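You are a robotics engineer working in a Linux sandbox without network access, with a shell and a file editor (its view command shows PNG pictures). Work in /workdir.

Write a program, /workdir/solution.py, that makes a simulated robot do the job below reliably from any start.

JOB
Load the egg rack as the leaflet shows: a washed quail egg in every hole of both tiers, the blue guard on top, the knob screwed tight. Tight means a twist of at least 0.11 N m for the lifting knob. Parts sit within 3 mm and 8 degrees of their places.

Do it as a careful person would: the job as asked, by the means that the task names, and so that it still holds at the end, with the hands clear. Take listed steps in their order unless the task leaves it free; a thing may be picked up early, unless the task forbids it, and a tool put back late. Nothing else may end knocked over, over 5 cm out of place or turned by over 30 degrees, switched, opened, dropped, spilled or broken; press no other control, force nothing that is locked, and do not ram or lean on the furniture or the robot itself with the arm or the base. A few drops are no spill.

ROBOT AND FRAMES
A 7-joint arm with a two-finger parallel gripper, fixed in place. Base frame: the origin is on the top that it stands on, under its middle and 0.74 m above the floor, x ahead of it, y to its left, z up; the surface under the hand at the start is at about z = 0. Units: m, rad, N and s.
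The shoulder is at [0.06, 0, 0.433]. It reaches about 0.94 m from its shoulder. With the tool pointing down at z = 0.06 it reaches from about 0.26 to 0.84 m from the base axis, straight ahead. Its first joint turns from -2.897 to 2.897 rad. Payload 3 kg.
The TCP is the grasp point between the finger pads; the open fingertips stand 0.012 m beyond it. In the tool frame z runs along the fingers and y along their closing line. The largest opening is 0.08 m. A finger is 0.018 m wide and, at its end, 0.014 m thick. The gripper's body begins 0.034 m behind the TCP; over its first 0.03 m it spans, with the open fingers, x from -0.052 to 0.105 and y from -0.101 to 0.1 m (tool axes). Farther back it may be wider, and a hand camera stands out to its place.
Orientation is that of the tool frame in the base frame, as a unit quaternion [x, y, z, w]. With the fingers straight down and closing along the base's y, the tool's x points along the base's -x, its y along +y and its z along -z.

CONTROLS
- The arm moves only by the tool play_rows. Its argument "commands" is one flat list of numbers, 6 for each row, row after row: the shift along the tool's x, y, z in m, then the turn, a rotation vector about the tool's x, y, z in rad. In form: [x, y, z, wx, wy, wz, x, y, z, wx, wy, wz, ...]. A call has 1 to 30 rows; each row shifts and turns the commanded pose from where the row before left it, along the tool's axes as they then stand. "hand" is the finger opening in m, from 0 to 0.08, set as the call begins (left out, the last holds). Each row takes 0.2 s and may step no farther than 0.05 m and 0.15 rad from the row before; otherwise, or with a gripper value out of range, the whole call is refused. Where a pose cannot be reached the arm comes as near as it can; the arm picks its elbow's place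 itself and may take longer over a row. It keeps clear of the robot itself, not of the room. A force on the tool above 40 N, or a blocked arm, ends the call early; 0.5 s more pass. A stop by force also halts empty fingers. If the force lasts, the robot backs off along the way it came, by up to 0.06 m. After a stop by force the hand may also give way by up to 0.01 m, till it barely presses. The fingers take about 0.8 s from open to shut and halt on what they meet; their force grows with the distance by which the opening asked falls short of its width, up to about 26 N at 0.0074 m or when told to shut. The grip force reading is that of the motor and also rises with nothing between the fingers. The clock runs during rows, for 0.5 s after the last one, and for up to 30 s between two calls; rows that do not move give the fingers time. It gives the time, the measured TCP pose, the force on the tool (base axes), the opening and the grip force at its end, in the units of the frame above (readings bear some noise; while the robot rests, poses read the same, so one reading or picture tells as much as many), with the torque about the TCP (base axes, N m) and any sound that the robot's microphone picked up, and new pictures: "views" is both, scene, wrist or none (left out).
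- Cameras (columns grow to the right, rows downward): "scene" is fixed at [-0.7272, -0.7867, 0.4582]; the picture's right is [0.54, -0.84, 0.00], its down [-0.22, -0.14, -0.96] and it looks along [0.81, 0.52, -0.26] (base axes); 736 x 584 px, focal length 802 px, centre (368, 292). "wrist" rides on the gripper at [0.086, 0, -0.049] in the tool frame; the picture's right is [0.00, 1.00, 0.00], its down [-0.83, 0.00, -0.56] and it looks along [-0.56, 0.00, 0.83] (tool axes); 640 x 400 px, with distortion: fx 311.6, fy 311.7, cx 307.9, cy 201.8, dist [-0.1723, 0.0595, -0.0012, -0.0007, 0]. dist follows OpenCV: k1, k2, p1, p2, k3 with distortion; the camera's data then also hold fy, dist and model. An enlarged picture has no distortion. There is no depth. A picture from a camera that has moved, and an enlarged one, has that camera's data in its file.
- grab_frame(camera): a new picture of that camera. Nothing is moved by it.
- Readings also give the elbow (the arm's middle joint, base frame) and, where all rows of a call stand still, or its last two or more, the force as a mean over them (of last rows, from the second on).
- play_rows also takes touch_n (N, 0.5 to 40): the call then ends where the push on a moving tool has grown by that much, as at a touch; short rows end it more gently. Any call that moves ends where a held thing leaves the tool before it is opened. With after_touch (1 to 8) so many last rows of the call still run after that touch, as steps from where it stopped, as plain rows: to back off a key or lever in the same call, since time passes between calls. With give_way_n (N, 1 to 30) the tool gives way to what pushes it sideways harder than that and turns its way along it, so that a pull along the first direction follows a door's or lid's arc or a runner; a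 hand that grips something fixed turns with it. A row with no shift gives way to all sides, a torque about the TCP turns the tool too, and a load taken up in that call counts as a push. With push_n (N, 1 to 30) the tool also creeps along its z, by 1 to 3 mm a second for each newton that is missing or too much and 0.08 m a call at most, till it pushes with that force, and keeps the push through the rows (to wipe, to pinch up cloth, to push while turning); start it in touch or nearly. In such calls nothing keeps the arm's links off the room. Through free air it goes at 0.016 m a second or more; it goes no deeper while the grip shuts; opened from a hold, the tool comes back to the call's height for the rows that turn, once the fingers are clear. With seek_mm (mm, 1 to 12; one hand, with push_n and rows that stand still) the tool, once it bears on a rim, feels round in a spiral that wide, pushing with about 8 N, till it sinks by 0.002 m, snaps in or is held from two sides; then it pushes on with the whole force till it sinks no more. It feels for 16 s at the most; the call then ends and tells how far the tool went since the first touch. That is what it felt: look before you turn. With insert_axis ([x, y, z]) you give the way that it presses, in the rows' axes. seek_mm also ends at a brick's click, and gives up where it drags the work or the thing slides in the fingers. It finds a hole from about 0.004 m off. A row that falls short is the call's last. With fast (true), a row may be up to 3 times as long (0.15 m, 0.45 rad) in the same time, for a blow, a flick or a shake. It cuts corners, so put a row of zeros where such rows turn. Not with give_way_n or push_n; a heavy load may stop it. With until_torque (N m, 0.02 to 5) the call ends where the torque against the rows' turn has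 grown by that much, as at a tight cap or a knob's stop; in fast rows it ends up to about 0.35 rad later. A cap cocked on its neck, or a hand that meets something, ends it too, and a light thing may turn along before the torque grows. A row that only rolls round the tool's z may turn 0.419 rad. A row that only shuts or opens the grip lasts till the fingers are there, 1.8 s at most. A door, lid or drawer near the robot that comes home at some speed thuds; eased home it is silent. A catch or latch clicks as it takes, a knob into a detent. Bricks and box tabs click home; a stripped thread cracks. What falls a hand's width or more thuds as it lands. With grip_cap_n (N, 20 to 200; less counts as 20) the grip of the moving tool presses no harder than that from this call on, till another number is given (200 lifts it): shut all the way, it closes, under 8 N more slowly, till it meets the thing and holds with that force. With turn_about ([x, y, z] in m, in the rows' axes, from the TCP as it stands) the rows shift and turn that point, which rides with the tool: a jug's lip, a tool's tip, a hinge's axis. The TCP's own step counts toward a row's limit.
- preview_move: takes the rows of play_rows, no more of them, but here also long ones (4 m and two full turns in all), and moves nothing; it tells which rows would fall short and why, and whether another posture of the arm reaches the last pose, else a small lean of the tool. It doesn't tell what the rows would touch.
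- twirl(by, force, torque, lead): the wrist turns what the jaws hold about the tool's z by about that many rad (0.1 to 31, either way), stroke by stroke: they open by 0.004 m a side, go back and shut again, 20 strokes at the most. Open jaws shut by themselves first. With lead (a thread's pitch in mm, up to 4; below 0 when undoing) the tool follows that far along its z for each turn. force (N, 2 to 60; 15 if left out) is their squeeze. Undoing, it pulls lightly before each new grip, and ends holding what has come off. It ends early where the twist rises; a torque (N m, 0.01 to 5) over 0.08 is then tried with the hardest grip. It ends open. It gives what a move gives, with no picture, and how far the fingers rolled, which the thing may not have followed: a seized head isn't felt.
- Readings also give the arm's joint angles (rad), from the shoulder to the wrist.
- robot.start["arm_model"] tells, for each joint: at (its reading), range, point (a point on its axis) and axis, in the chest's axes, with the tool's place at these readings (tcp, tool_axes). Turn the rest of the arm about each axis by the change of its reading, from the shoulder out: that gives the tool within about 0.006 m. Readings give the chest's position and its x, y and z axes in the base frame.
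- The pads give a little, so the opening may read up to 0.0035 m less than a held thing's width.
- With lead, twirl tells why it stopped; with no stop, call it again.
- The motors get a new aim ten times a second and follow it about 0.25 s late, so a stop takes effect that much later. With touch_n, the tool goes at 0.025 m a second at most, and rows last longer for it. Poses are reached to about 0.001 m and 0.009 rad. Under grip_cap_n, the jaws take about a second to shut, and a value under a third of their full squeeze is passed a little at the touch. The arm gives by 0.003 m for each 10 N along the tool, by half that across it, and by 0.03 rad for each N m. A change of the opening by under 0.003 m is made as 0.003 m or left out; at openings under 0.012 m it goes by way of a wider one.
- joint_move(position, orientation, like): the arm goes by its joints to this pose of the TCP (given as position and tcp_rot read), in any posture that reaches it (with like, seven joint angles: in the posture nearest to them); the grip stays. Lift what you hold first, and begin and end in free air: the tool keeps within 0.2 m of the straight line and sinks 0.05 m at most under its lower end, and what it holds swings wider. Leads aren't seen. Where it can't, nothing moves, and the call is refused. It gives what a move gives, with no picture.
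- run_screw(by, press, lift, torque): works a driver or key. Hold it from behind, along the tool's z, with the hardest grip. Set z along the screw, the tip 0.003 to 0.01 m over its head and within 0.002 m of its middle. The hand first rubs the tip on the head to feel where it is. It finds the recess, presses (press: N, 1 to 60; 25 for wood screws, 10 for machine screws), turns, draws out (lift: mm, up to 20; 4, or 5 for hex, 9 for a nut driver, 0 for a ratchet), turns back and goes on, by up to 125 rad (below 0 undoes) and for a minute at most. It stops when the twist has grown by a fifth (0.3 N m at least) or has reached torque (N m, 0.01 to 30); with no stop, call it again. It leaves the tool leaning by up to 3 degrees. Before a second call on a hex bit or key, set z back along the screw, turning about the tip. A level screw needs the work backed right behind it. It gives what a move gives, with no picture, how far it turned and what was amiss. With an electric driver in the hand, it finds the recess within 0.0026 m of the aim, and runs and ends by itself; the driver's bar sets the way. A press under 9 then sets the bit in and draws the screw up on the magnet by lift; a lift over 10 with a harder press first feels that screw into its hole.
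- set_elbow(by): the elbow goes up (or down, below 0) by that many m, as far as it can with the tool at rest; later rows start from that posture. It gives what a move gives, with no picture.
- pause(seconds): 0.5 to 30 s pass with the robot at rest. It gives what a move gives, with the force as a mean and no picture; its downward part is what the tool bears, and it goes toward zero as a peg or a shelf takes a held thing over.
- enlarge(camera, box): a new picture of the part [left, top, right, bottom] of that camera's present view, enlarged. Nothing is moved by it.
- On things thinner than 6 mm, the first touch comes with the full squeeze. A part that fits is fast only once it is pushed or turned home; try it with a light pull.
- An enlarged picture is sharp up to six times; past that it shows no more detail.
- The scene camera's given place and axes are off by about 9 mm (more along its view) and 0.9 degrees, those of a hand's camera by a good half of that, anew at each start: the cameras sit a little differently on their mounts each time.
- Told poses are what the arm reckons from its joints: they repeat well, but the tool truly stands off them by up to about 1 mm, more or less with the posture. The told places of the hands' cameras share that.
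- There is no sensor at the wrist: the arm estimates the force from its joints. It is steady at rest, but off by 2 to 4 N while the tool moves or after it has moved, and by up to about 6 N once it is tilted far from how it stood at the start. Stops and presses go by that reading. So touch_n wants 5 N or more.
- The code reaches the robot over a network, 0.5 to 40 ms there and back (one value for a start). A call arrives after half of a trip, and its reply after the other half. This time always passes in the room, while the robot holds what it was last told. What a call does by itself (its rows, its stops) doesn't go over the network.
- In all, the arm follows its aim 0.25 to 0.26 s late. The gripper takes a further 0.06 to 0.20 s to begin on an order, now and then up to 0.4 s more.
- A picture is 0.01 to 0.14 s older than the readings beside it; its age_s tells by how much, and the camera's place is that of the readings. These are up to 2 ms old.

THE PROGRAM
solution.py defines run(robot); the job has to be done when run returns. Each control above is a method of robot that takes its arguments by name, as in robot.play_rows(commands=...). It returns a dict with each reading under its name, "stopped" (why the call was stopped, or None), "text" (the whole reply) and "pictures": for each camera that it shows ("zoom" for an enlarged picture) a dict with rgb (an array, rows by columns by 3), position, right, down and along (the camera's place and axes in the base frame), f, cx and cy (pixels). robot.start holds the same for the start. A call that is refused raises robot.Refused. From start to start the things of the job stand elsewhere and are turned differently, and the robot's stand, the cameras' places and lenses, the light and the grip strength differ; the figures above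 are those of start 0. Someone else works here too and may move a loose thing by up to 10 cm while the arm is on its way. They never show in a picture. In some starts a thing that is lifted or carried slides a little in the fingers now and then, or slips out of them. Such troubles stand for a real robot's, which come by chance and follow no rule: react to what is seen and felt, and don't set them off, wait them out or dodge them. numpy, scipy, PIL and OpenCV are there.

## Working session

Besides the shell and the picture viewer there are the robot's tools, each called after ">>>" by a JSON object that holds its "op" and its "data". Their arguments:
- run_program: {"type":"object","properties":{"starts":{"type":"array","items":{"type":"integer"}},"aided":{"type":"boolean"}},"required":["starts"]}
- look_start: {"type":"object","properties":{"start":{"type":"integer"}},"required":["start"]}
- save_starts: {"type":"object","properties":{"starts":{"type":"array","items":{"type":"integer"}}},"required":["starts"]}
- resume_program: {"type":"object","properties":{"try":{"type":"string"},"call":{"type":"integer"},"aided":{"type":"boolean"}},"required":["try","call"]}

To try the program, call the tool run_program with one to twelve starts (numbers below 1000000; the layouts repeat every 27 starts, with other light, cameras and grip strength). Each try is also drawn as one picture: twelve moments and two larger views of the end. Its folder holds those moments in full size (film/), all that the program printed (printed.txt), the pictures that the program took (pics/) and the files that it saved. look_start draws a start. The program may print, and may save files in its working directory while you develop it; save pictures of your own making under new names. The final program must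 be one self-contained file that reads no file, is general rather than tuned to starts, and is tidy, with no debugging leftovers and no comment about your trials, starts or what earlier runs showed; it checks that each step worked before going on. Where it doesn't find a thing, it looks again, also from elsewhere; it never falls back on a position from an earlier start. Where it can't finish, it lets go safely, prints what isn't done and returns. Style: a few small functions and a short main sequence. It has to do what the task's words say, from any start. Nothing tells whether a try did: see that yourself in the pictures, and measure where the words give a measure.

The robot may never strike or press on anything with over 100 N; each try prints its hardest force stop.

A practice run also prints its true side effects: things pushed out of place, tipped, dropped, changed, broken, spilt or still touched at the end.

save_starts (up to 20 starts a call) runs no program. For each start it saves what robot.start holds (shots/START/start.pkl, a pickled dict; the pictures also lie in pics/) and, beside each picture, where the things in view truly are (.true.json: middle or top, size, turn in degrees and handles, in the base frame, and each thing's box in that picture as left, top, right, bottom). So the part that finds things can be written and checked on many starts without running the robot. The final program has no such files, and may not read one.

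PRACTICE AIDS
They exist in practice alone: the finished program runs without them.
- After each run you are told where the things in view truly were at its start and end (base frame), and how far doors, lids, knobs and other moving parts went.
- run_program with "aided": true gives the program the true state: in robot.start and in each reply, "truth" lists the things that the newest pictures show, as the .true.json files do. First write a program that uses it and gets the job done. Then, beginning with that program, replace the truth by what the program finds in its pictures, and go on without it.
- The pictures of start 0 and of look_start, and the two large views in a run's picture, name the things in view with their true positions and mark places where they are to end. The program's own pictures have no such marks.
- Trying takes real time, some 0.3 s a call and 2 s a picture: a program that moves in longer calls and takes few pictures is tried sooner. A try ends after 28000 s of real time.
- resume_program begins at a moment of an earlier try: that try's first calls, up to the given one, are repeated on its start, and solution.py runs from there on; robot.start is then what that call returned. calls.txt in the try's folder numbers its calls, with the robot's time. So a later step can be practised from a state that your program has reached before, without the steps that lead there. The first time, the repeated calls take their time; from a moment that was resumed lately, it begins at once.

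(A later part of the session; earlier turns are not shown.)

```bash
cd /workdir && cat src/f_job.py
```

```text
# ---------------------------------------------------------------- handling

KNOB_TWIST = 0.25           # N m; well over what counts as tight, as the reading is rough
THREAD_LENGTH = 0.0053      # the knob meets its thread this far above its seat,
THREAD_TURN = 38.1          # and is tight after about this much of a turn
STROKE = 2.0
EGG_TILTS = (2.8, 3.5, 4.5, 5.5)        # degrees allowed, round by round, with a margin for later shaking
ATTEMPTS = 10


def grasp_on(shape, turn, lean, offset=0.0):
    """The tool's pose for gripping a part, in the part's frame."""
    tool = attitude(turn, lean)
    pads = polar(offset, turn, shape.tips + 0.009 * (np.cos(lean) + abs(np.sin(lean))))
    return shifted(tool, pads - apply(tool, PAD))


def raised_for(part, grasp):
    """How far the hand has to stay above its grasp of a leaning part, lest a fingertip touch what that rests on."""
    tips = np.array(list(product(*finger_boxes(part.shape.opening)[0].T)))
    lowest = apply(part.pose @ grasp, np.vstack([tips, tips * [1, -1, 1]]))[:, 2].min()
    floor = part.middle()[2] - 0.0072 if part.shape is EGG else part.shape.underside(part.pose) + 0.0025
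    return max(0.0, floor - lowest)


def endwise(grip):
    """Whether the fingers are on the two ends of a part that lies on its side."""
    return abs(grip[1, 2]) > 0.7


def misfit(shape, grip, opening):
    """How far the fingers' opening is from what it would read with the part between them."""
    return abs(opening - shape.height - 0.001) - 0.002 if endwise(grip) else abs(opening - shape.width + 0.001)


def overturn(shape, grip):
    """By how much the hand falls short of holding a toppled part upright, when it leans as far as it may."""
    lean = np.pi if endwise(grip) else np.arctan2(grip[0, 2], -grip[2, 2])
    return np.clip(lean, -20 * DEG, 45 * DEG) - lean if shape.tilts else 0.0


def awkward(part):
    """Whether the part in the hand has to be taken anew before it can go on."""
    if part.shape is KNOB:
        return part.pose[2, 2] > -np.cos(7 * DEG) or abs(part.pose[0, 3]) > 0.003
    return abs(overturn(part.shape, part.pose)) > 10 * DEG


def backed(tool, distance):
    return tool @ frame((0, 0, -distance))


def picking_way(part, grasp):
    """In along the fingers, up, and out from under the arm's plate."""
    tool = shifted(part.pose @ grasp, raised_for(part, grasp) * UP)
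    away = np.r_[from_stand(part.pose[:3, 3]), 0]
    gap = np.linalg.norm(away) + 1e-9
    out = away / gap * max(0, part.shape.radius + 0.03 - gap)
    return [backed(tool, 0.08), backed(tool, 0.02), tool,
            shifted(tool, 0.04 * UP), shifted(tool, 0.04 * UP + out), shifted(tool, 0.08 * UP + out)]


def rate_picking(bench, part, grasps):
    costs, postures = bench.planner(part.shape.opening, part).rate([picking_way(part, grasp) for grasp in grasps])
    raised = np.array([raised_for(part, grasp) for grasp in grasps])
    return np.where(raised < 0.008, costs + 150 * raised, np.inf), postures


def placing_way(shape, place, grip):
    """Down from over the post, and back along the fingers."""
    seat = place @ inv(grip)
    above = shifted(seat, ((0.135 if shape is EGG else STUD_TOP + 0.025) - place[2, 3]) * UP)
    if shape is not EGG and tilt_of(seat) < 20 * DEG:       # the palm stops short of the stud
        seat[2, 3] = max(seat[2, 3], STUD_TOP - 0.029)
    return [above, (above + seat) / 2, seat, backed(seat, 0.015), backed(seat, 0.045)] + [above] * (shape is EGG)


def places_for(bench, shape, slot):
    """The poses in which a part may go into a slot of the rack."""
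    turns = bench.post_yaw + np.arange(6) * SIXTH if shape.period else YAWS
    return [frame(apply(bench.rack.pose, slot), turn * UP) for turn in turns]


def rate_placing(bench, shape, slot, grip, without=None):
    ways = [placing_way(shape, place, grip) for place in places_for(bench, shape, slot)]
    return bench.planner(shape.width + 0.006, without).rate(ways)


def choose_grasp(bench, parts, slot, leans):
    """The part, and the way to take it, that is clearest where it lies and, if that can be had, at the rack."""
    best, shape = (np.inf,), parts[0].shape
    turns = np.arange(12) * 30 * DEG if shape.period else YAWS[::2 if shape is EGG else 1]
    for lean, offset in product(np.array(leans) * DEG, [0] if shape is EGG else [0, 0.004, -0.004]):
        dislike = (2 * abs(lean - leans[0] * DEG) + 150 * abs(offset)) * (10 if shape is KNOB else 1)
        if dislike > best[0]:
            continue
        grasps = [grasp_on(shape, turn, lean, offset) for turn in turns]
        placing = [min(20, *rate_placing(bench, shape, slot, inv(grasp), parts[0])[0]) + dislike + extra
                   for grasp, extra in zip(grasps[:2 if shape.period else 1], (0, 0.3))]
        for part in (part for part in parts if min(placing) < best[0]):
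            costs, postures = rate_picking(bench, part, grasps)
            costs += np.resize(placing, len(turns))
            k = costs.argmin()
            if costs[k] < best[0]:
                best = (costs[k], part, grasps[k], postures[k])
                more = (min(placing), part.pose, 'yaw', turns[k] / DEG, 'lean', lean / DEG, postures[k], 'offset', offset * 1000) #DBG
    log('grasp', shape.name, *([best[0], *more] if len(best) > 1 else ['none'])) #DBG
    if len(best) == 1:
        raise Lost("there is no clear way to take the " + shape.name)
    return best[1:]


def choose_rescue(bench, part):
    """The way to take a toppled part from which the hand can turn it most nearly upright; failing that, its ends."""
    heading, grasps = np.arctan2(-part.pose[0, 1], part.pose[1, 1]), []
    for turn, lean in product(YAWS[::9 if tilt_of(part.pose) > 1 else 2], range(-20, 40, 5)):
        grasp = inv(part.pose) @ attitude(heading + turn, lean * DEG)
        waist = part.shape.height / 2 if endwise(inv(grasp)) else part.shape.height - 0.008
        grasps.append(shifted(grasp, waist * UP - apply(grasp, PAD)))
    costs, postures = rate_picking(bench, part, grasps)
    k = np.argmin(costs + [10 * abs(overturn(part.shape, inv(grasp))) for grasp in grasps])
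    log('rescue', part.shape.name, costs[k], part.pose @ grasps[k], overturn(part.shape, inv(grasps[k])) / DEG, postures[k]) #DBG
    if not np.isfinite(costs[k]):
        raise Lost("there is no clear way to take the toppled " + part.shape.name)
    return part, grasps[k], postures[k]


def pick(bench, parts, slot, leans):
    arm, shape = bench.arm, parts[0].shape
    toppled = shape.tilts and parts[0].pose[2, 2] < 0.5
    part, grasp, posture = choose_rescue(bench, parts[0]) if toppled else choose_grasp(bench, parts, slot, leans)
    bench.travel(posture)
    axis = part.pose[:3, 2]
    if bench.sight(part) > 0.02:
        raise Lost("the " + shape.name + " is not where it was")
    if axis @ part.pose[:3, 2] < np.cos(7 * DEG):
        raise Trouble("the " + shape.name + " lies another way than was thought")
    way = picking_way(part, grasp)
    log('  raised', raised_for(part, grasp) * 1000) if raised_for(part, grasp) else 0 #DBG
    if not arm.reaches(way):
        raise Trouble("the " + shape.name + " is out of reach")
    bench.check(arm.move(backed(way[2], 0.055), backed(way[2], 0.03), step=0.015, hand=shape.opening))
    if arm.move(way[2], step=0.005, touch_n=10) or np.linalg.norm((arm.pose - way[2])[:3, 3]) > 0.004:
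        arm.move(way[1], way[0], step=0.015)
        raise Lost("the fingers don't get round the " + shape.name)
    log('  at grasp', (arm.pose[:3, 3] - way[2][:3, 3]) * 1000, arm.force) #DBG
    grip = inv(arm.pose) @ part.pose
    grip[1, 3] -= apply(grip, shape.height / 2 * UP)[1]
    arm.grip(0.0, grip_cap_n=20 if shape is EGG else 200)
    log('  gripped', arm.opening * 1000, arm.force) #DBG
    if misfit(shape, grip, arm.opening) > 0.003:
        arm.grip(max(shape.opening, arm.opening + 0.006))
        arm.move(way[1], way[0], step=0.015)
        raise Lost("the fingers missed the " + shape.name)
    if part in bench.loose:
        bench.loose.remove(part)
        bench.taken_from = np.r_[part.middle()[:2], shape.underside(part.pose)]
    bench.held = Thing(shape, grip, part.skin)
    bench.check(arm.move(*way[3:], step=0.015))


def tier_nudge(bench):
    """The small turn by which an egg, as it goes in, is to bring its tier back to the middle of its play."""
    astray = wrapped(bench.post_yaw - yaw_of(bench.rack.pose), SIXTH)
    log('  astray', astray / DEG) #DBG
    return np.copysign(np.clip(abs(astray) - 1.5 * DEG, 0, 1.2 * DEG), astray)


def bring(bench, slot):
    """Carry the held part over its slot, and measure it and the rack there. Gives its place."""
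    arm, shape = bench.arm, bench.held.shape
    costs, postures = rate_placing(bench, shape, slot, bench.held.pose)
    k = costs.argmin()
    log('place', costs[k], postures[k]) #DBG
    if not np.isfinite(costs[k]):
        set_down(bench)
        raise Trouble("there is no clear way to put the " + shape.name + " on")
    if shape is TIER:
        above = arm.forward(postures[k][None])[0][0]
        bench.face(apply(bench.rack.pose, 0.12 * UP), (0.17, 0.2, 0.24), [shifted(above, -above[:3, 3])])
    else:
        bench.travel(postures[k])
    try:
        bench.check_rack()
    except Trouble:
        if not bench.mounted and room_for_rack(bench).any():
            set_down(bench)
            make_room(bench)
        raise
    if shape is TIER:
        bench.travel(postures[k])
    elif shape is EGG:
        bench.rack.pose = bench.rack.pose @ frame(turn=tier_nudge(bench) * UP)
    bench.measure_held()
    if awkward(bench.held):
        raise Trouble("the " + shape.name + " has slid in the fingers")
    return places_for(bench, shape, slot)[k]


def lower(bench, place):
    """Set the held part down in its place. Where it can be pressed home, it has to be felt to bear."""
    arm, shape = bench.arm, bench.held.shape
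    above, _, seat, *_ = placing_way(shape, place, bench.held.pose)
    home = place @ inv(bench.held.pose)
    near = shifted(home, (0.008 if shape is EGG else STUD_TOP + 0.008 - place[2, 3]) * UP)
    bench.check(arm.move(above, step=0.01) or arm.move(near, step=0.015))
    press = 0.0005 if shape is EGG or seat[2, 3] > home[2, 3] + 0.001 else 0.0045
    for _ in range(1 if shape is EGG else 2):
        arm.move(shifted(seat, -press * UP), step=0.004, touch_n=8)
        log('  lowered', shape.name, (arm.pose[:3, 3] - seat[:3, 3]) * 1000, arm.force) #DBG
        if shape is KNOB and arm.pose[2, 3] > seat[2, 3] + 0.003:
            arm.note(bench.robot.play_rows(commands=[0.0] * 30, push_n=8, seek_mm=2))
        if -0.003 < arm.pose[2, 3] - seat[2, 3] < (0.0015 if shape is EGG and bench.attempt < 2 else 0.003):
            return
    bench.picture() #DBG
    arm.move(shifted(arm.pose, (above[2, 3] - arm.pose[2, 3]) * UP), step=0.008)
    raise Trouble("the " + shape.name + " does not come to rest in its place")


def screwing_way(rack, turn):
    """Down to the knob, and round with it."""
    start = shifted(attitude(turn, 0), apply(rack.pose, (KNOB_SEAT + 0.027) * UP))
    return [backed(start, 0.07)] + [start @ frame(turn=angle * UP) for angle in np.linspace(0, STROKE, 6)]


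def stroke(bench, start, angle, **until):
    """Turn the knob, pressing on it so that its thread takes and the rack stays. Tells whether it resisted."""
    arm, pressed = bench.arm, backed(start, -0.003)
    end = pressed @ frame(THREAD_LENGTH * angle / THREAD_TURN * UP, angle * UP)
    arm.grip(0.0, grip_cap_n=20)
    if abs(arm.opening - KNOB.width) > 0.004:
        arm.grip(KNOB.opening)
        raise Lost("the fingers missed the knob")
    stopped = arm.move(pressed, end, aim=start, **until)
    bench.turned += wrapped(yaw_of(start) - yaw_of(arm.pose))
    log('  stroke', bench.turned, arm.force, (arm.pose - start)[:3, 3] * 1000, arm.joints) #DBG
    arm.grip(KNOB.opening)
    if stopped and "torque grew" in stopped:
        return True
    bench.check(stopped or arm.move(start, aim=end))
    return False


def strokes(bench, turn, angles, **until):
    """Go down to the knob, turn it by these angles, and see how far the rack went along. Tells whether it resisted."""
    arm, yaw = bench.arm, yaw_of(bench.rack.pose)
    above, start, *_ = screwing_way(bench.rack, turn)
    try:
        bench.check(arm.move(above, hand=KNOB.opening) or arm.move(start, step=0.005, touch_n=10))
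        resisted = any(stroke(bench, start, angle, **until) for angle in angles)
    finally:
        arm.move(above, step=0.01)
    bench.check_rack()
    bench.turned -= wrapped(yaw - yaw_of(bench.rack.pose), SIXTH)
    log('  followed', wrapped(yaw - yaw_of(bench.rack.pose), SIXTH) / DEG, bench.turned) #DBG
    return resisted


def screw(bench):
    """Turn the knob down its thread, till it is felt to be tight and seen to be down."""
    ways = [screwing_way(bench.rack, turn) for turn in YAWS]
    costs, postures = bench.planner(KNOB.opening).rate(ways, POSTURES + SWIVELLED)
    k = costs.argmin()
    log('screw', costs[k], postures[k], np.linalg.svd(joint_rates(*bench.arm.forward(postures[k][None])), compute_uv=False)[:, -1] * 100) #DBG
    if not np.isfinite(costs[k]):
        raise Trouble("there is no clear way to turn the knob")
    bench.travel(postures[k])
    bench.check_rack()
    for _ in range(8):
        left = THREAD_TURN - bench.turned
        if left > 0.2:
            count = int(left / STROKE) + 1
            strokes(bench, YAWS[k], [left / count] * min(count, 5))
        elif strokes(bench, YAWS[k], [0.5], until_torque=KNOB_TWIST):
            pose = bench.seek_on_post(KNOB, KNOB_SEAT)
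            if pose is None or pose[2, 3] > KNOB_SEAT + 0.002:
                raise Trouble("the knob is not seen to be down")
            return
    raise Trouble("the knob does not get tight")


def let_go(bench, place):
    arm, part = bench.arm, bench.held
    way = placing_way(part.shape, place, inv(arm.pose) @ place)
    arm.grip(part.shape.opening)
    bench.held = None
    bench.mount_part(Thing(part.shape, place, part.skin))
    bench.check(arm.move(way[3], step=0.005) or arm.move(*way[4:]))


def confirm(bench, part):
    """Check that a part sits in its place, and give its pose. One that doesn't is wanted again."""
    pose = bench.inspect(part)
    if pose is None:
        with suppress(Trouble):
            bench.measure_rack()
        pose = bench.inspect(part)
    if pose is None:
        bench.unmount(part)
        raise Lost("can't see the " + part.shape.name + " in its place")
    return pose


def take_out(bench, egg, pose, leans):
    """Lift an egg out of its hole again."""
    bench.unmount(egg)
    try:
        pick(bench, [Thing(EGG, pose, egg.skin)], egg.pose[:3, 3], (*leans, -10, -25))
    finally:
        if not bench.held:
            bench.mount_part(Thing(EGG, bench.rack.pose @ egg.pose, egg.skin))


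def free_spots(bench, shape):
    """Spots of the tray with room for a part, the handiest first."""
    tray = bench.scenery[0]
    grid = apply(tray.pose, [(x, y, TRAY_TOP) for x, y in product(np.arange(-0.08, 0.09, 0.02), repeat=2)])
    room = ball_gaps(grid[:, None], shape.radius, np.vstack([thing.bulk() for thing in [tray, *bench.loose]]))
    handy = np.minimum(room, 0.04) - 0.1 * abs(np.linalg.norm(grid[:, :2] - SHOULDER, axis=1) - 0.4)
    return [grid[k] for k in np.argsort(-handy) if room[k] > 0.005]


def set_down(bench):
    """Stand an egg back where it came from, and another held part on the tray, as nearly upright as may be."""
    arm, shape, grip = bench.arm, bench.held.shape, bench.held.pose
    spots = (free_spots(bench, shape)[:6] if shape is not EGG else []) or [bench.taken_from]
    tip = (attitude(0, 0) if endwise(grip) else inv(grip) @ frame(turn=(0, overturn(shape, grip), 0))) @ grip
    places = list(product(spots, YAWS[::2]))
    ways = [picking_way(Thing(shape, shape.resting(spot, frame(turn=yaw * UP) @ tip)), inv(grip))[::-1]
            for spot, yaw in places]
    costs, postures = bench.planner(shape.opening).rate(ways)
    k = costs.argmin()
    if not np.isfinite(costs[k]):
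        raise Trouble("there is no clear way to set the " + shape.name + " down")
    bench.travel(postures[k])
    bench.check(arm.move(*ways[k][1:3], step=0.015))
    arm.move(shifted(ways[k][3], -0.001 * UP), step=0.004, touch_n=8)
    log('set down', ways[k][3] @ grip, (arm.pose - ways[k][3])[:3, 3] * 1000, arm.force) #DBG
    arm.grip(shape.opening)
    bench.loose.append(Thing(shape, frame(places[k][0], places[k][1] * UP), bench.held.skin))
    bench.held = None
    bench.check(arm.move(*ways[k][4:], step=0.015))


def room_for_rack(bench):
    """A short shift that gives the rack room toward the arm, its plate and the leaflet, and keeps off the rest."""
    tray, board, leaflet, _ = bench.scenery
    others = [thing.bulk()[:, :3] for thing in [*bench.loose, leaflet]]
    others += [apply(thing.pose, thing.shape.outline(None)[:, 0]) for thing in (tray, board)]
    lengths = np.r_[0, 0.015:0.11:0.01][:, None]
    shifts = polar(lengths, YAWS)
    spots = bench.rack.pose[:3, 3] + shifts
    gaps = np.linalg.norm(spots[:, :, None, :2] - np.vstack(others)[:, :2], axis=3).min(2)
    spare = np.minimum(np.linalg.norm(spots[..., :2] - SHOULDER, axis=2) - 0.305,
                       np.linalg.norm(from_stand(spots), axis=2) - 0.14)
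    lack = np.maximum(0, -spare) + np.maximum(0, apply(inv(leaflet.pose), spots)[..., 0] + 0.13)
    costs = 2 * lack + np.maximum(0, 0.02 - spare) + 0.2 * lengths + 1.2 * np.maximum(0, lengths - 0.035)
    costs[np.minimum.accumulate(gaps) < min(0.08, gaps[0, 0])] = np.inf
    return shifts.reshape(-1, 3)[costs.argmin()] * (lack[0, 0] > 0)


def make_room(bench):
    """Move the rack a little, if it stands where the arm can't work over it."""
    bench.measure_rack()
    arm, rack, shift = bench.arm, bench.rack, room_for_rack(bench)
    if not shift.any():
        return
    goal = shifted(rack.pose, shift)
    grasps = [rack.pose @ grasp_on(rack.shape, turn * SIXTH, 45 * DEG) for turn in range(6)]
    ways = [[backed(grasp, 0.08), grasp, shifted(grasp, 0.005 * UP), shifted(grasp, 0.005 * UP + shift),
             shifted(grasp, shift), backed(shifted(grasp, shift), 0.05)] for grasp in grasps]
    costs, postures = bench.planner(0.035, without=rack).rate(ways)
    way = ways[costs.argmin()]
    log('room', rack.pose, shift * 1000, costs.min(), postures[costs.argmin()]) #DBG
    if not np.isfinite(costs.min()):
        raise Trouble("there is no clear way to take the rack")
    bench.travel(postures[costs.argmin()])
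    if bench.sight(rack) > 0.003:
        raise Trouble("the rack is not where it was")
    stopped = arm.move(backed(way[1], 0.03), step=0.015, hand=0.035) or arm.move(way[1], step=0.005, touch_n=10)
    if not stopped:
        arm.grip(0.0, grip_cap_n=200)
        log('  gripped', arm.opening * 1000, arm.force) #DBG
        if abs(arm.opening - rack.shape.width) < 0.003 and not arm.move(*way[2:4], step=0.005):
            arm.move(way[4], step=0.002)
            rack.pose = goal
        arm.grip(0.035)
    bench.check(arm.move(backed(arm.pose, 0.08), step=0.015))
    bench.measure_rack()
    if apart(rack.pose, goal) > 0.012:
        raise Trouble("the rack has not come along")


def fetch(bench, shape, slot, leans):
    """Have a part of this shape in the hand, in a grip that will do."""
    if bench.held and bench.attempt in (3, 6):
        set_down(bench)
    for _ in range(3):
        if not bench.held:
            if not bench.stocked:
                bench.take_stock()
            pick(bench, [part for part in bench.loose if part.shape is shape], slot, leans)
        if not awkward(bench.held):
            return
        set_down(bench)
    raise Trouble("can't get a good grip of the " + shape.name)


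def check_post(bench, shape, slot, leans):
    """A missing part may have fallen onto the post: there it stays if it is home, or else is taken up again."""
    pose = bench.seek_on_post(shape, slot[2])
    if pose is None:
        return
    place = min(places_for(bench, shape, slot), key=lambda place: abs(place - pose).max())
    if np.linalg.norm((pose - place)[:3, 3]) < 0.002:
        bench.mount_part(Thing(shape, place))
    else:
        pick(bench, [Thing(shape, pose)], slot, leans)


def put_on(bench, shape, slot, leans):
    """Bring a part to its slot of the rack. The hand leans by one of these angles (degrees), at best the first."""
    if bench.attempt and not (bench.stocked or bench.held or bench.in_slot(slot) or shape is EGG):
        check_post(bench, shape, slot, leans)
    if not bench.in_slot(slot):
        fetch(bench, shape, slot, leans)
        place = bring(bench, slot)
        lower(bench, place)
        let_go(bench, place)
    return confirm(bench, bench.in_slot(slot))


def stand_egg(bench, slot, leans, limit):
    """Have an egg in a hole, askew by no more than the limit (degrees); later attempts allow a little more."""
    if bench.in_slot(slot):
        bench.look_down(apply(bench.rack.pose, slot[2] * UP))
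    pose = put_on(bench, EGG, slot, leans)
    log('egg tilt', tilt_of(pose) / DEG) #DBG
    if tilt_of(pose) > (limit + 0.5 * bench.attempt) * DEG:
        take_out(bench, bench.in_slot(slot), pose, leans)
        raise Trouble("the egg stood askew")


def recover(bench, trouble):
    """Note what a trouble means: a part may have left the fingers, or not be where it was."""
    arm = bench.arm
    arm.rest()
    bench.picture() #DBG
    dropped = bench.held and misfit(bench.held.shape, bench.held.pose, arm.opening) > 0.006
    if dropped:
        bench.held = None
    if dropped or isinstance(trouble, Lost):
        bench.stocked = False
    if not bench.held and arm.opening < 0.03:
        arm.grip(0.035)


def persist(bench, step, *arguments):
    """Do a step, and try again where it doesn't work."""
    for bench.attempt in range(ATTEMPTS):
        try:
            return step(bench, *arguments)
        except (Trouble, bench.robot.Refused) as trouble:
            log('TROUBLE', str(trouble)) #DBG
            recover(bench, trouble)
            reason = str(trouble)
    raise Trouble(reason)


def fill_tier(bench, level, leans):
    """Stand an egg in each hole, the nearest first. Further rounds right any that has been shaken askew."""
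    outward = np.arctan2(*(bench.rack.pose[:2, 3] - SHOULDER)[::-1])
    holes = round((outward - yaw_of(bench.rack.pose)) / SIXTH) + np.array([3, 4, 2, 5, 1, 0])
    for limit in EGG_TILTS:
        before = list(bench.mounted)
        for slot in polar(HOLE_CIRCLE, holes * SIXTH, level + EGG_IN_TIER):
            persist(bench, stand_egg, slot, leans, limit)
        if bench.mounted == before:
            return


def stand_back(bench):
    """Put down what the hand still holds, and take the hand out of the way."""
    if bench.held:
        set_down(bench)
    if bench.rack:
        bench.overview(bench.rack.pose[:3, 3])


def run(robot):
    bench = Bench(robot)
    try:
        persist(bench, Bench.get_bearings)
        persist(bench, Bench.take_stock)
        persist(bench, make_room)
        persist(bench, put_on, TIER, LOWER_SEAT * UP, (45, 0))
        fill_tier(bench, LOWER_SEAT, (10, 20, 30, 45))
        persist(bench, put_on, SPACER, SPACER_SEAT * UP, (45, 15, 0))
        persist(bench, put_on, TIER, UPPER_SEAT * UP, (45, 0))
        fill_tier(bench, UPPER_SEAT, (0, 10, 20, 30, 45))
        persist(bench, put_on, GUARD, GUARD_SEAT * UP, (0,))
        persist(bench, put_on, KNOB, (KNOB_SEAT + THREAD_LENGTH) * UP, (0, 40))
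        persist(bench, screw)
        print("The rack is loaded and its knob is tight.")
    except Trouble as trouble:
        missing = [f"put on {count} x {shape.name}" for shape, count in Counter(bench.wanted).items()]
        print(f"Not finished: {trouble}. Still to do:", ", ".join([*missing, "screw the knob tight."]))
    try:
        persist(bench, stand_back)
    except Trouble as trouble:
        print(f"The hand is not clear: {trouble}.")
```

```bash
cd /workdir && cat src/e_cell.py; cat dev/creep.py dev/truth_tail.py dev/check_end.py
```

```text
# ---------------------------------------------------------------- knowing where things are

WORK_MIDDLE, WORK_SPAN = np.array([0.38, 0.05]), 0.62
RAYS_PAST_DISC = np.array([(0, -0.45, 1), (0.6, -0.4, 1), (-0.6, -0.4, 1)])     # in the camera's axes


def find(shape, views, middle, span, cell=0.002, count=1, besides=(), yaws=None, taken=()):
    taken = [*taken] + [(thing.pose[:2, 3], 0.07 if thing.shape.period else 0.02) for thing in besides]
    poses = search(shape, views, middle, span, cell, count, yaws, taken)
    if len(poses) < count:
        raise Lost("can't find the " + shape.name)
    return [Thing(shape, pose) for pose in poses]


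class Bench:
    """The robot, with what it knows of the things round it."""

    def __init__(self, robot):
        self.robot, self.arm = robot, Arm(robot)
        picture = robot.start["pictures"]["wrist"]
        axes = Rotation.from_matrix(np.column_stack([picture[k] for k in ("right", "down", "along")]))
        self.mount = inv(self.arm.pose) @ frame(picture["position"], axes.as_rotvec())      # the camera on the tool
        self.lens = View(picture, self.arm, self.mount)
        self.wanted = [GUARD, TIER, TIER, SPACER, KNOB] + [EGG] * 12
        self.scenery = []                       # the tray, the egg board, the leaflet and the wall
        self.loose, self.stocked = [], False
        self.rack, self.mounted = None, []      # the poses of mounted parts are in the rack's frame
        self.held = None                        # and that of a held part in the tool's
        self.taken_from, self.post_yaw = None, 0.0
        self.turned = 0.0                       # how far the knob has been screwed
        self.attempt = 0                        # later attempts at a step leave more of its way to chance

    def planner(self, opening=None, without=None):
        things = [thing for thing in [self.rack, *self.loose, *self.scenery] if thing and thing is not without]
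        load = self.held and self.held.bulk()
        return Planner(self.arm, things, opening or self.arm.opening, load, 0.3 * min(self.attempt, 5))

    def aside(self, most):
        """An angle by which later attempts look from elsewhere."""
        return CHANCE.uniform(-most, most) * (self.attempt > 0)

    def travel(self, posture):
        route = self.planner().route(posture)
        if not route:
            self.check(self.arm.rise())
            route = self.planner().route(posture)
        if not route:
            raise Trouble("there is no clear way for the arm")
        for joints in route:
            self.check(self.arm.swing(joints))

    def check(self, stopped):
        if stopped:
            raise Trouble("the arm was stopped: " + stopped)

    def picture(self, thing=None, margin=0.0, masked=True):
        """A view from where the hand is: the whole one, or enlarged round a thing."""
        self.arm.rest()
        if thing is None:
            picture = self.robot.grab_frame(camera="wrist")["pictures"]["wrist"]
        else:
            camera = self.arm.pose @ self.mount
            points = apply(thing.pose, thing.shape.outline(apply(inv(thing.pose), camera[:3, 3]))[:, 0])
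            pixels = self.lens.pixels(points[:, None] + polar(margin, YAWS[::4]), camera).reshape(-1, 2)
            size = np.array(self.lens.free.shape[::-1])
            low, high = np.clip(pixels.min(0) - 6, 0, size - size // 6), np.clip(pixels.max(0) + 6, 0, size)
            box = np.r_[low, np.maximum(high, low + size // 6)].astype(int).tolist()
            picture = self.robot.enlarge(camera="wrist", box=box)["pictures"]["zoom"]
        view = View(picture, self.arm, self.mount)
        if self.held and masked:
            bulk = self.held.bulk()
            view.hide(apply(self.arm.pose, bulk[:, None, :3] + (bulk[:, 3, None, None] + 0.002)
                            * np.vstack([np.eye(3), -np.eye(3)])).reshape(-1, 3))
        keep(view, picture, self) #DBG
        return view

    def face(self, point, distances, turns, ray=(0, 0, 1)):
        """Go where the camera has the point on a ray, with the tool turned in one of these ways."""
        rays = RAYS_PAST_DISC if self.held and self.held.shape.period else np.array([ray])
        spots = [apply(self.mount, distance * ray / np.linalg.norm(ray)) for distance in distances for ray in rays]
        tools = np.array([shifted(turn, point - apply(turn, spot)) for spot in spots for turn in turns])
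        costs, postures = self.planner().rate(tools[:, None])
        costs += 0.1 * np.repeat(np.arange(len(spots)), len(turns))
        costs[tools[:, 2, 3] < (TRAVEL_HEIGHT if self.held else 0)] = np.inf
        if np.isfinite(costs.min()):
            self.travel(postures[costs.argmin()])
        return np.isfinite(costs.min())

    def views_round(self, thing, height, stations, margin=0.012):
        """Enlarged views of a thing, each from about one station: bearing, lean (degrees) and distance."""
        point = apply(thing.pose, height * UP)
        outward = np.arctan2(*(point[:2] - SHOULDER)[::-1]) + self.aside(25) * DEG
        for bearing, lean, distance in stations:
            turns = [attitude(outward + (bearing + off) * DEG, (lean + more) * DEG)
                     for off in (-25, 0, 25) for more in (-8, 8)]
            if self.face(point, (distance, distance + 0.05, distance + 0.1), turns):
                yield self.picture(thing, margin)

    def fan(self):
        """Views of the whole top, from high above."""
        self.check(self.arm.move(shifted(self.arm.pose, (0.42 - self.arm.pose[2, 3]) * UP)))
        for azimuth in (np.array([80, 40, 0, -40, -80]) + self.aside(20)) * DEG * np.copysign(1, self.arm.pose[1, 3]):
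            goal = shifted(attitude(azimuth, 15 * DEG), polar(0.33, azimuth, 0.5) + np.r_[SHOULDER, 0])
            self.travel(self.arm.inverse(goal[None], np.array([[azimuth, 0, 0, 2.2, 0, 1.2, 0]]), 20)[0][0])
            yield self.picture()

    def overview(self, point):
        """A whole view from above a point."""
        outward = np.arctan2(*(point[:2] - SHOULDER)[::-1]) + self.aside(40) * DEG
        turns = [attitude(outward + off * DEG, lean * DEG) for off in (-25, 0, 25) for lean in (8, 20)]
        self.face(np.r_[point[:2], 0.02], (0.44, 0.52), turns, (0, -0.18, 1))
        return self.picture()

    def look_down(self, point):
        """Hold the camera right over a point."""
        outward = np.arctan2(*(point[:2] - SHOULDER)[::-1]) + self.aside(40) * DEG
        self.face(point, (0.24, 0.29), [attitude(outward + off * DEG, 34 * DEG) for off in (-30, 0, 30)])

    def get_bearings(self):
        """Find the rack, the tray and the leaflet, and calibrate the camera and the arm by views of one tier."""
        views = list(self.fan())
        guard, = find(GUARD, views, WORK_MIDDLE, WORK_SPAN, 0.003)
        tiers = find(TIER, views, guard.pose[:2, 3], 0.3, count=2, besides=[guard])
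        self.rack, = find(rack_shape([]), views, guard.pose[:2, 3], 0.4, besides=[guard, *tiers], yaws=[0])
        between = (tiers[0].pose[:3, 3] + tiers[1].pose[:3, 3]) / 2
        tray, = find(TRAY, views, between, 0.16, 0.004, yaws=np.arange(0, np.pi, 2 * DEG))
        if apply(inv(tray.pose), between)[0] > 0:
            tray.pose = tray.pose @ frame(turn=np.pi * UP)
        middle, span = self.rack.pose[:3, 3], 0.25 + 0.04 * self.attempt
        yaws = yaw_of(tray.pose) + np.arange(-24, 25, 2) * DEG
        leaflet, = find(LEAFLET, views, middle + 0.25 * tray.pose[:3, 0], span - 0.03, 0.005, yaws=yaws)
        board, = find(BOARD, views, middle + 0.8 * (middle - tray.pose[:3, 3]), span, 0.004, yaws=yaws)
        wall = Thing(WALL, upright(leaflet.pose[:2, 3], 0.0, yaw_of(board.pose)))
        self.scenery, self.loose = [tray, board, leaflet, wall], [guard, *tiers]
        self.refit_scenery(views)
        tiers.sort(key=lambda thing: abs(np.linalg.norm(thing.pose[:2, 3] - SHOULDER) - 0.45))
        tier = tiers[self.attempt % 2]
        close = list(self.views_round(tier, 0.003, ((-90, 40, 0.17), (-40, 0, 0.25), (0, 40, 0.28),
                                                    (40, 0, 0.18), (90, 40, 0.19), (170, 5, 0.19))))
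        error, offsets = calibrate(self.arm, tier, close, views)
        self.mount, self.arm.offsets = self.mount @ error, self.arm.offsets + offsets
        for view in views:
            view.tool = self.arm.strays(view.joints[None], offsets)[0] @ view.tool
            view.camera = view.tool @ self.mount
        self.refit_scenery(views)
        self.spot_rack(views)

    def spot_rack(self, views):
        rack, discs = self.rack, [thing for thing in self.loose if thing.shape.period]
        rack.pose = find(rack.shape, views, rack.pose[:3, 3], 0.14, besides=discs, yaws=[yaw_of(rack.pose)])[0].pose

    def refit_scenery(self, views):
        for thing in self.scenery[:3]:
            thing.pose = fit(thing.shape, thing.pose, views, windows=(0.02, 0.012, 0.008, 0.005))[0]
            log('scenery', thing.shape.name, thing.pose) #DBG
            mark(views, thing) #DBG

    def take_stock(self):
        """Find all the parts that are still to go on. What is missing from the tray is sought all round it."""
        tray, board, _, wall = (thing.pose for thing in self.scenery)
        views = [self.overview(pose[:3, 3]) for pose in (tray, self.rack.pose, board)]
        barred, found = [(apply(wall, (20, 0, 0))[:2], 20), (STAND.mean(0), 0.22)], []
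        for shape, count in Counter(self.wanted).items():
            besides = [thing for thing in [self.rack, *found] if not (shape.tilts and thing.shape.period)]
            if shape is EGG:
                found += find(shape, views, board[:3, 3], 0.2, count=count, besides=besides)
                continue
            try:
                found += find(shape, views, tray[:3, 3], 0.2, count=count, besides=besides, taken=barred)
            except Lost:
                views += self.fan()
                found += find(shape, views, tray[:3, 3], 0.45, count=count, besides=besides, taken=barred)
        for thing in (thing for thing in found if thing.shape is not EGG):
            thing.pose[2, 3] = self.ground(thing, found)
            thing.pose = fit(thing.shape, thing.pose, views, windows=(0.007, 0.005, 0.004, 0.003))[0]
        self.loose, self.stocked = found, True
        for thing in found: #DBG
            log('stock', thing.shape.name, thing.pose) #DBG
            mark(views, thing) #DBG

    def ground(self, part, others):
        """The height of what a part lies on: the top, the tray (whose edge it may overhang), or a disc."""
        on_tray = np.all(abs(apply(inv(self.scenery[0].pose), part.pose[:3, 3])[:2]) < TRAY_SIZE / 2 + 0.006)
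        on_disc = any(disc.shape.period and 0 < apart(disc.pose, part.pose) < disc.shape.radius for disc in others)
        return TRAY_TOP * on_tray + DISC_TOP * on_disc

    def measure_rack(self):
        """Find the rack, and measure its place and the turn of its hexagon from several sides."""
        rack = self.rack
        self.spot_rack([self.overview(rack.pose[:3, 3])])
        stations = [(bearing, 0, 0.17) for bearing in (-70, 0, 70, 125, -125, 180)]
        views = list(islice(self.views_round(rack, 0.1, stations), 3))
        if len(views) < 2:
            raise Trouble("can't get a view of the rack")
        pose = fit(rack.shape, find(rack.shape, views, rack.pose[:3, 3], 0.02, 0.001,
                                    yaws=[yaw_of(rack.pose)])[0].pose, views)[0]
        pose = scan(rack.shape, [pose @ frame(turn=yaw * UP) for yaw in np.arange(-30, 30) * DEG], views, 0.0001)
        rack.pose, match = fit(rack.shape, pose, views, windows=(0.0007, 0.0005, 0.0003, 0.0003))
        log('post', rack.pose, match) #DBG
        mark(views, rack) #DBG
        if match < FAIR_MATCH:
            raise Trouble("can't make out the rack's post")
        self.post_yaw = yaw_of(rack.pose)

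    def check_rack(self):
        """Measure the rack from where the hand is. If it has moved far, it is sought anew."""
        if self.sight(self.rack) > 0.004:
            self.measure_rack()
            raise Trouble("the rack is not where it was")

    def sight(self, thing):
        """Measure a thing that stands in front of the camera. Gives how far it is from where it was thought."""
        view, shape, was = self.picture(thing, 0.025), thing.shape, thing.middle()
        spot, guesses = np.r_[was[:2], shape.underside(thing.pose)], [thing.pose]
        for pose in search(shape, [view], was, 0.014, 0.001, 1, [yaw_of(thing.pose)] if thing is self.rack else None):
            spot[:2], turn = pose[:2, 3], wrapped(yaw_of(pose) - yaw_of(thing.pose), shape.period or 1e-9)
            guesses.append(nudged(thing.pose, np.r_[spot[:2] - was[:2], 0, turn * UP]))
        ways = LEVEL[:2] if thing is self.rack and not self.mounted else LEVEL
        pose, match = best_of(fit(shape, scan(shape, round_about(guess, 0.006), [view], 0.0005), [view], ways)
                              for guess in guesses)
        if shape.tilts:
            pose, match = best_of([(pose, match + 0.05), any_way_up(shape, spot, view)])
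        elif shape in (TIER, GUARD) and match < 0.75:
            pose, match = best_of([(pose, match + 0.05), propped_up(shape, pose, view)])
        elif thing is self.rack and self.mounted and match < 0.75:
            turned = scan(shape, [pose @ frame(turn=yaw * DEG * UP) for yaw in range(-30, 30, 2)], [view], 0.0007)
            pose, match = best_of([(pose, match + 0.02), fit(shape, turned, [view])])
        log('sight', shape.name, pose, 'match', match, 'moved', apart(pose, thing.pose) * 1000) #DBG
        mark([view], Thing(shape, pose)) #DBG
        if match < (0.6 if shape.tilts else FAIR_MATCH):
            return np.inf
        if thing.skin:
            followed, score = follow_speckles(thing.skin, view, pose)
            if score > SAME_SPECKLES and matches(EGG, [followed], view)[0] > match - 0.04:
                pose = followed
        elif shape is EGG:
            thing.skin = skin_of(view, pose)
        thing.pose = pose
        return np.linalg.norm(thing.middle() - was)

    def measure_held(self):
        """See how the part lies in the fingers: it may have slid along the pads, or swung round them."""
        shape, guess = self.held.shape, self.arm.pose @ self.held.pose
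        view = self.picture(Thing(shape, guess), 0.014, masked=False)
        along, across = view.tool[:3, [0, 2]].T, view.tool[:3, 1]
        ways = np.vstack([np.c_[0.003 * along, 0 * along], np.r_[0, 0, 0, 0.02 * across]])
        ways = ANY_WAY if shape.period else ways[:2] if shape is EGG else ways
        near = scan(shape, round_about(guess, 0.004, along), [view], 0.0003)
        far = scan(shape, [shifted(view.tool @ frame(PAD, (0, swing * DEG, 0)) @ frame(-PAD) @ self.held.pose,
                                   slide * UP + drift * np.cross(across, UP))
                           for swing in ([0] if shape is EGG else range(-18, 19, 3))
                           for slide in np.arange(-0.016, 0.004, 0.0015)
                           for drift in np.arange(-0.008, 0.009, 0.002)], [view], 0.0005)
        near, far = fit(shape, near, [view], ways, FINE[2:]), fit(shape, far, [view], ways)
        pose, match = near if near[1] > far[1] - 0.02 else far
        log('  fits', near[1], far[1]) #DBG
        change = inv(view.tool) @ pose @ inv(self.held.pose) #DBG
        log('held', shape.name, 'shift', (pose[:3, 3] - guess[:3, 3]) * 1000, 'turn', Rotation.from_matrix(change[:3, :3]).as_rotvec() / DEG, 'match', match, 'width', self.arm.opening * 1000) #DBG
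        mark([view], Thing(shape, pose)) #DBG
        if match < FAIR_MATCH:
            raise Trouble("can't make out the " + shape.name + " in the hand")
        self.held.pose = inv(view.tool) @ pose

    def seek_on_post(self, shape, low):
        """The pose of a part that is on the post, at this height or above it; None if there is none."""
        heights = np.arange(low - 0.001, STUD_TOP + 0.002, 0.0015)
        poses = [self.rack.pose @ frame(z * UP, yaw * UP) for z in heights
                 for yaw in np.arange(0, shape.period or 1e-6, 4 * DEG)]
        stations = [(bearing, 0, 0.2) for bearing in (-60, 60, 0, 125, -125, 180)]
        views = list(islice(self.views_round(self.rack, heights.mean(), stations, 0.03), 2))
        if len(views) == 2:
            pose, match = fit(shape, scan(shape, poses, views, 0.0007), views, ANY_WAY, (0.003, 0.003) + FINE)
            log('on post', shape.name, pose, match, 'off', apart(pose, self.rack.pose) * 1000) #DBG
            mark(views, Thing(shape, pose)) #DBG
            return pose if match > 0.6 and pose[2, 3] > low - 0.003 else None

    def in_slot(self, slot):
        return next((part for part in self.mounted if np.linalg.norm(part.pose[:3, 3] - slot) < 0.01), None)

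    def mount_part(self, part):
        self.wanted.remove(part.shape)
        if part.shape.period:
            self.rack.pose = upright(self.rack.pose[:2, 3], 0.0, self.post_yaw)
        self.mounted.append(Thing(part.shape, inv(self.rack.pose) @ part.pose, part.skin))
        self.rack.shape = rack_shape(self.mounted)

    def unmount(self, part):
        self.wanted.append(part.shape)
        self.mounted.remove(part)
        self.rack.shape = rack_shape(self.mounted)

    def inspect(self, part):
        """The pose in which the camera finds a mounted part, from here or from elsewhere; None if it doesn't."""
        thing, views, poses = Thing(part.shape, self.rack.pose @ part.pose), [], []
        others = self.views_round(thing, 0.0, [(0, 22, 0.2), (-90, 15, 0.2), (90, 15, 0.2)])
        for view in chain([self.picture(thing, 0.01)], others):
            pose, match = fit(thing.shape, scan(thing.shape, round_about(thing.pose, 0.003), [view], 0.0005), [view])
            log('placed', part.shape.name, (pose - thing.pose)[:3, 3] * 1000, match) #DBG
            mark([view], Thing(part.shape, pose)) #DBG
            if match > FAIR_MATCH and apart(pose, thing.pose) < 0.005:
                if not part.skin:
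                    return pose
                pose, score = follow_speckles(part.skin, view, pose)
                if score > SAME_SPECKLES and angle_between(pose, thing.pose) < 12 * DEG:
                    return pose
                views.append(view)
                poses.append(pose)
        if len(views) < 2:
            return None
        return max(poses + far_rolls(part.skin, views, thing.pose), key=lambda pose: likeness(part.skin, views, pose))


import pickle,sys,glob,numpy as np
for f in sorted(sum((glob.glob(f'/workdir/runs/{p}/kept.pkl') for p in sys.argv[1:]),[])):
    K=pickle.load(open(f,'rb'))['kept']; print(f.split('/')[-2])
    rack=None; H={}; marks={}
    for k in K:
        for t in k['truth'] or []:
            if t['name']=='egg rack foot': rack=t
        n=len(k['mounted']); marks.setdefault(n,k['call'])
    for k in K:
        for t in k['truth'] or []:
            if 'quail' in t['name'] and rack:
                d=np.subtract(t['centre'][:2],rack['centre'][:2])
                if abs(np.linalg.norm(d)-0.046)<0.004 and (abs(t['centre'][2]-0.0355)<0.002 or abs(t['centre'][2]-0.0845)<0.002):
                    key=(int(t['centre'][2]>0.06),int(round((np.degrees(np.arctan2(d[1],d[0]))-rack['yaw'])/60))%6)
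                    h=H.setdefault(key,[])
                    if not h or h[-1][1]!=t['tilt']: h.append((k['call'],t['tilt']))
    print('   calls at mounted count',{n:marks.get(n) for n in (7,8,9,15,16,17)})
    for key in sorted(H):
        if H[key][-1][1]>=4: print('  ',key,' '.join('%d:%d'%x for x in H[key]))

def truth_line(bench):
    try:
        t = bench.robot.grab_frame(camera='scene')['truth'] + bench.robot.grab_frame(camera='wrist')['truth']
        y = {x['name']: x for x in t}
        a = y['egg rack foot']; b = y.get('lifting knob', dict(centre=[0, 0, 0], yaw=a['yaw']))
        return 'rack %s %s knob %s rel %.0f eggs %s' % (a['centre'][:2], a['yaw'], b['centre'][2], (b['yaw'] - a['yaw']) % 360, max(x['tilt'] for x in t if 'quail' in x['name']))
    except Exception as e: return 'no truth ' + repr(e)

real_stroke = stroke
def stroke(bench, start, angle, **k):
    if bench.turned == 0: log('  TRUTH', truth_line(bench))
    out = real_stroke(bench, start, angle, **k)
    if bench.turned > 37: log('  TRUTH', truth_line(bench))
    return out
import numpy as np
from scipy.spatial.transform import Rotation as R
def run(robot):
    T = robot.grab_frame(camera='scene')['truth'] + robot.grab_frame(camera='wrist')['truth']
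    foot = next(t for t in T if t['name'] == 'egg rack foot'); c = np.array(foot['centre'])
    out = np.arctan2(c[1], c[0] - 0.06)
    home = robot.pause(seconds=0.5)
    for b in (-75, 75, -115, 115):
        yaw = out + np.radians(b)
        rot = R.from_rotvec([0, 0, yaw]) * R.from_rotvec([0, np.pi - 0.25, 0])
        pos = c + [0, 0, -0.02] - 0.52 * rot.apply([-0.56, 0, 0.83]) - rot.apply([0.086, 0, -0.049])
        try:
            robot.joint_move(position=pos.tolist(), orientation=rot.as_quat().tolist())
            T += robot.grab_frame(camera='wrist')['truth']
        except robot.Refused: pass
        eggs = {(int(t['centre'][2] > 0.06), int(round(np.degrees(np.arctan2(*(t['centre'] - c)[1::-1])) - foot['yaw']) / 60 + 12.5) % 6): t for t in T if 'quail' in t['name']}
        if len(eggs) == 12: break
    print('eggs seen', len(eggs), 'tilts', [eggs[k]['tilt'] for k in sorted(eggs)], 'radius mm', [round(1000 * float(f(np.linalg.norm((t['centre'] - c)[:2]) for t in eggs.values())), 1) for f in (min, max)])
    print('others', {(t['name'][:12], t['centre'][2], t['tilt']) for t in T if any(w in t['name'] for w in ('egg tier', 'spacer', 'guard', 'knob'))})
```

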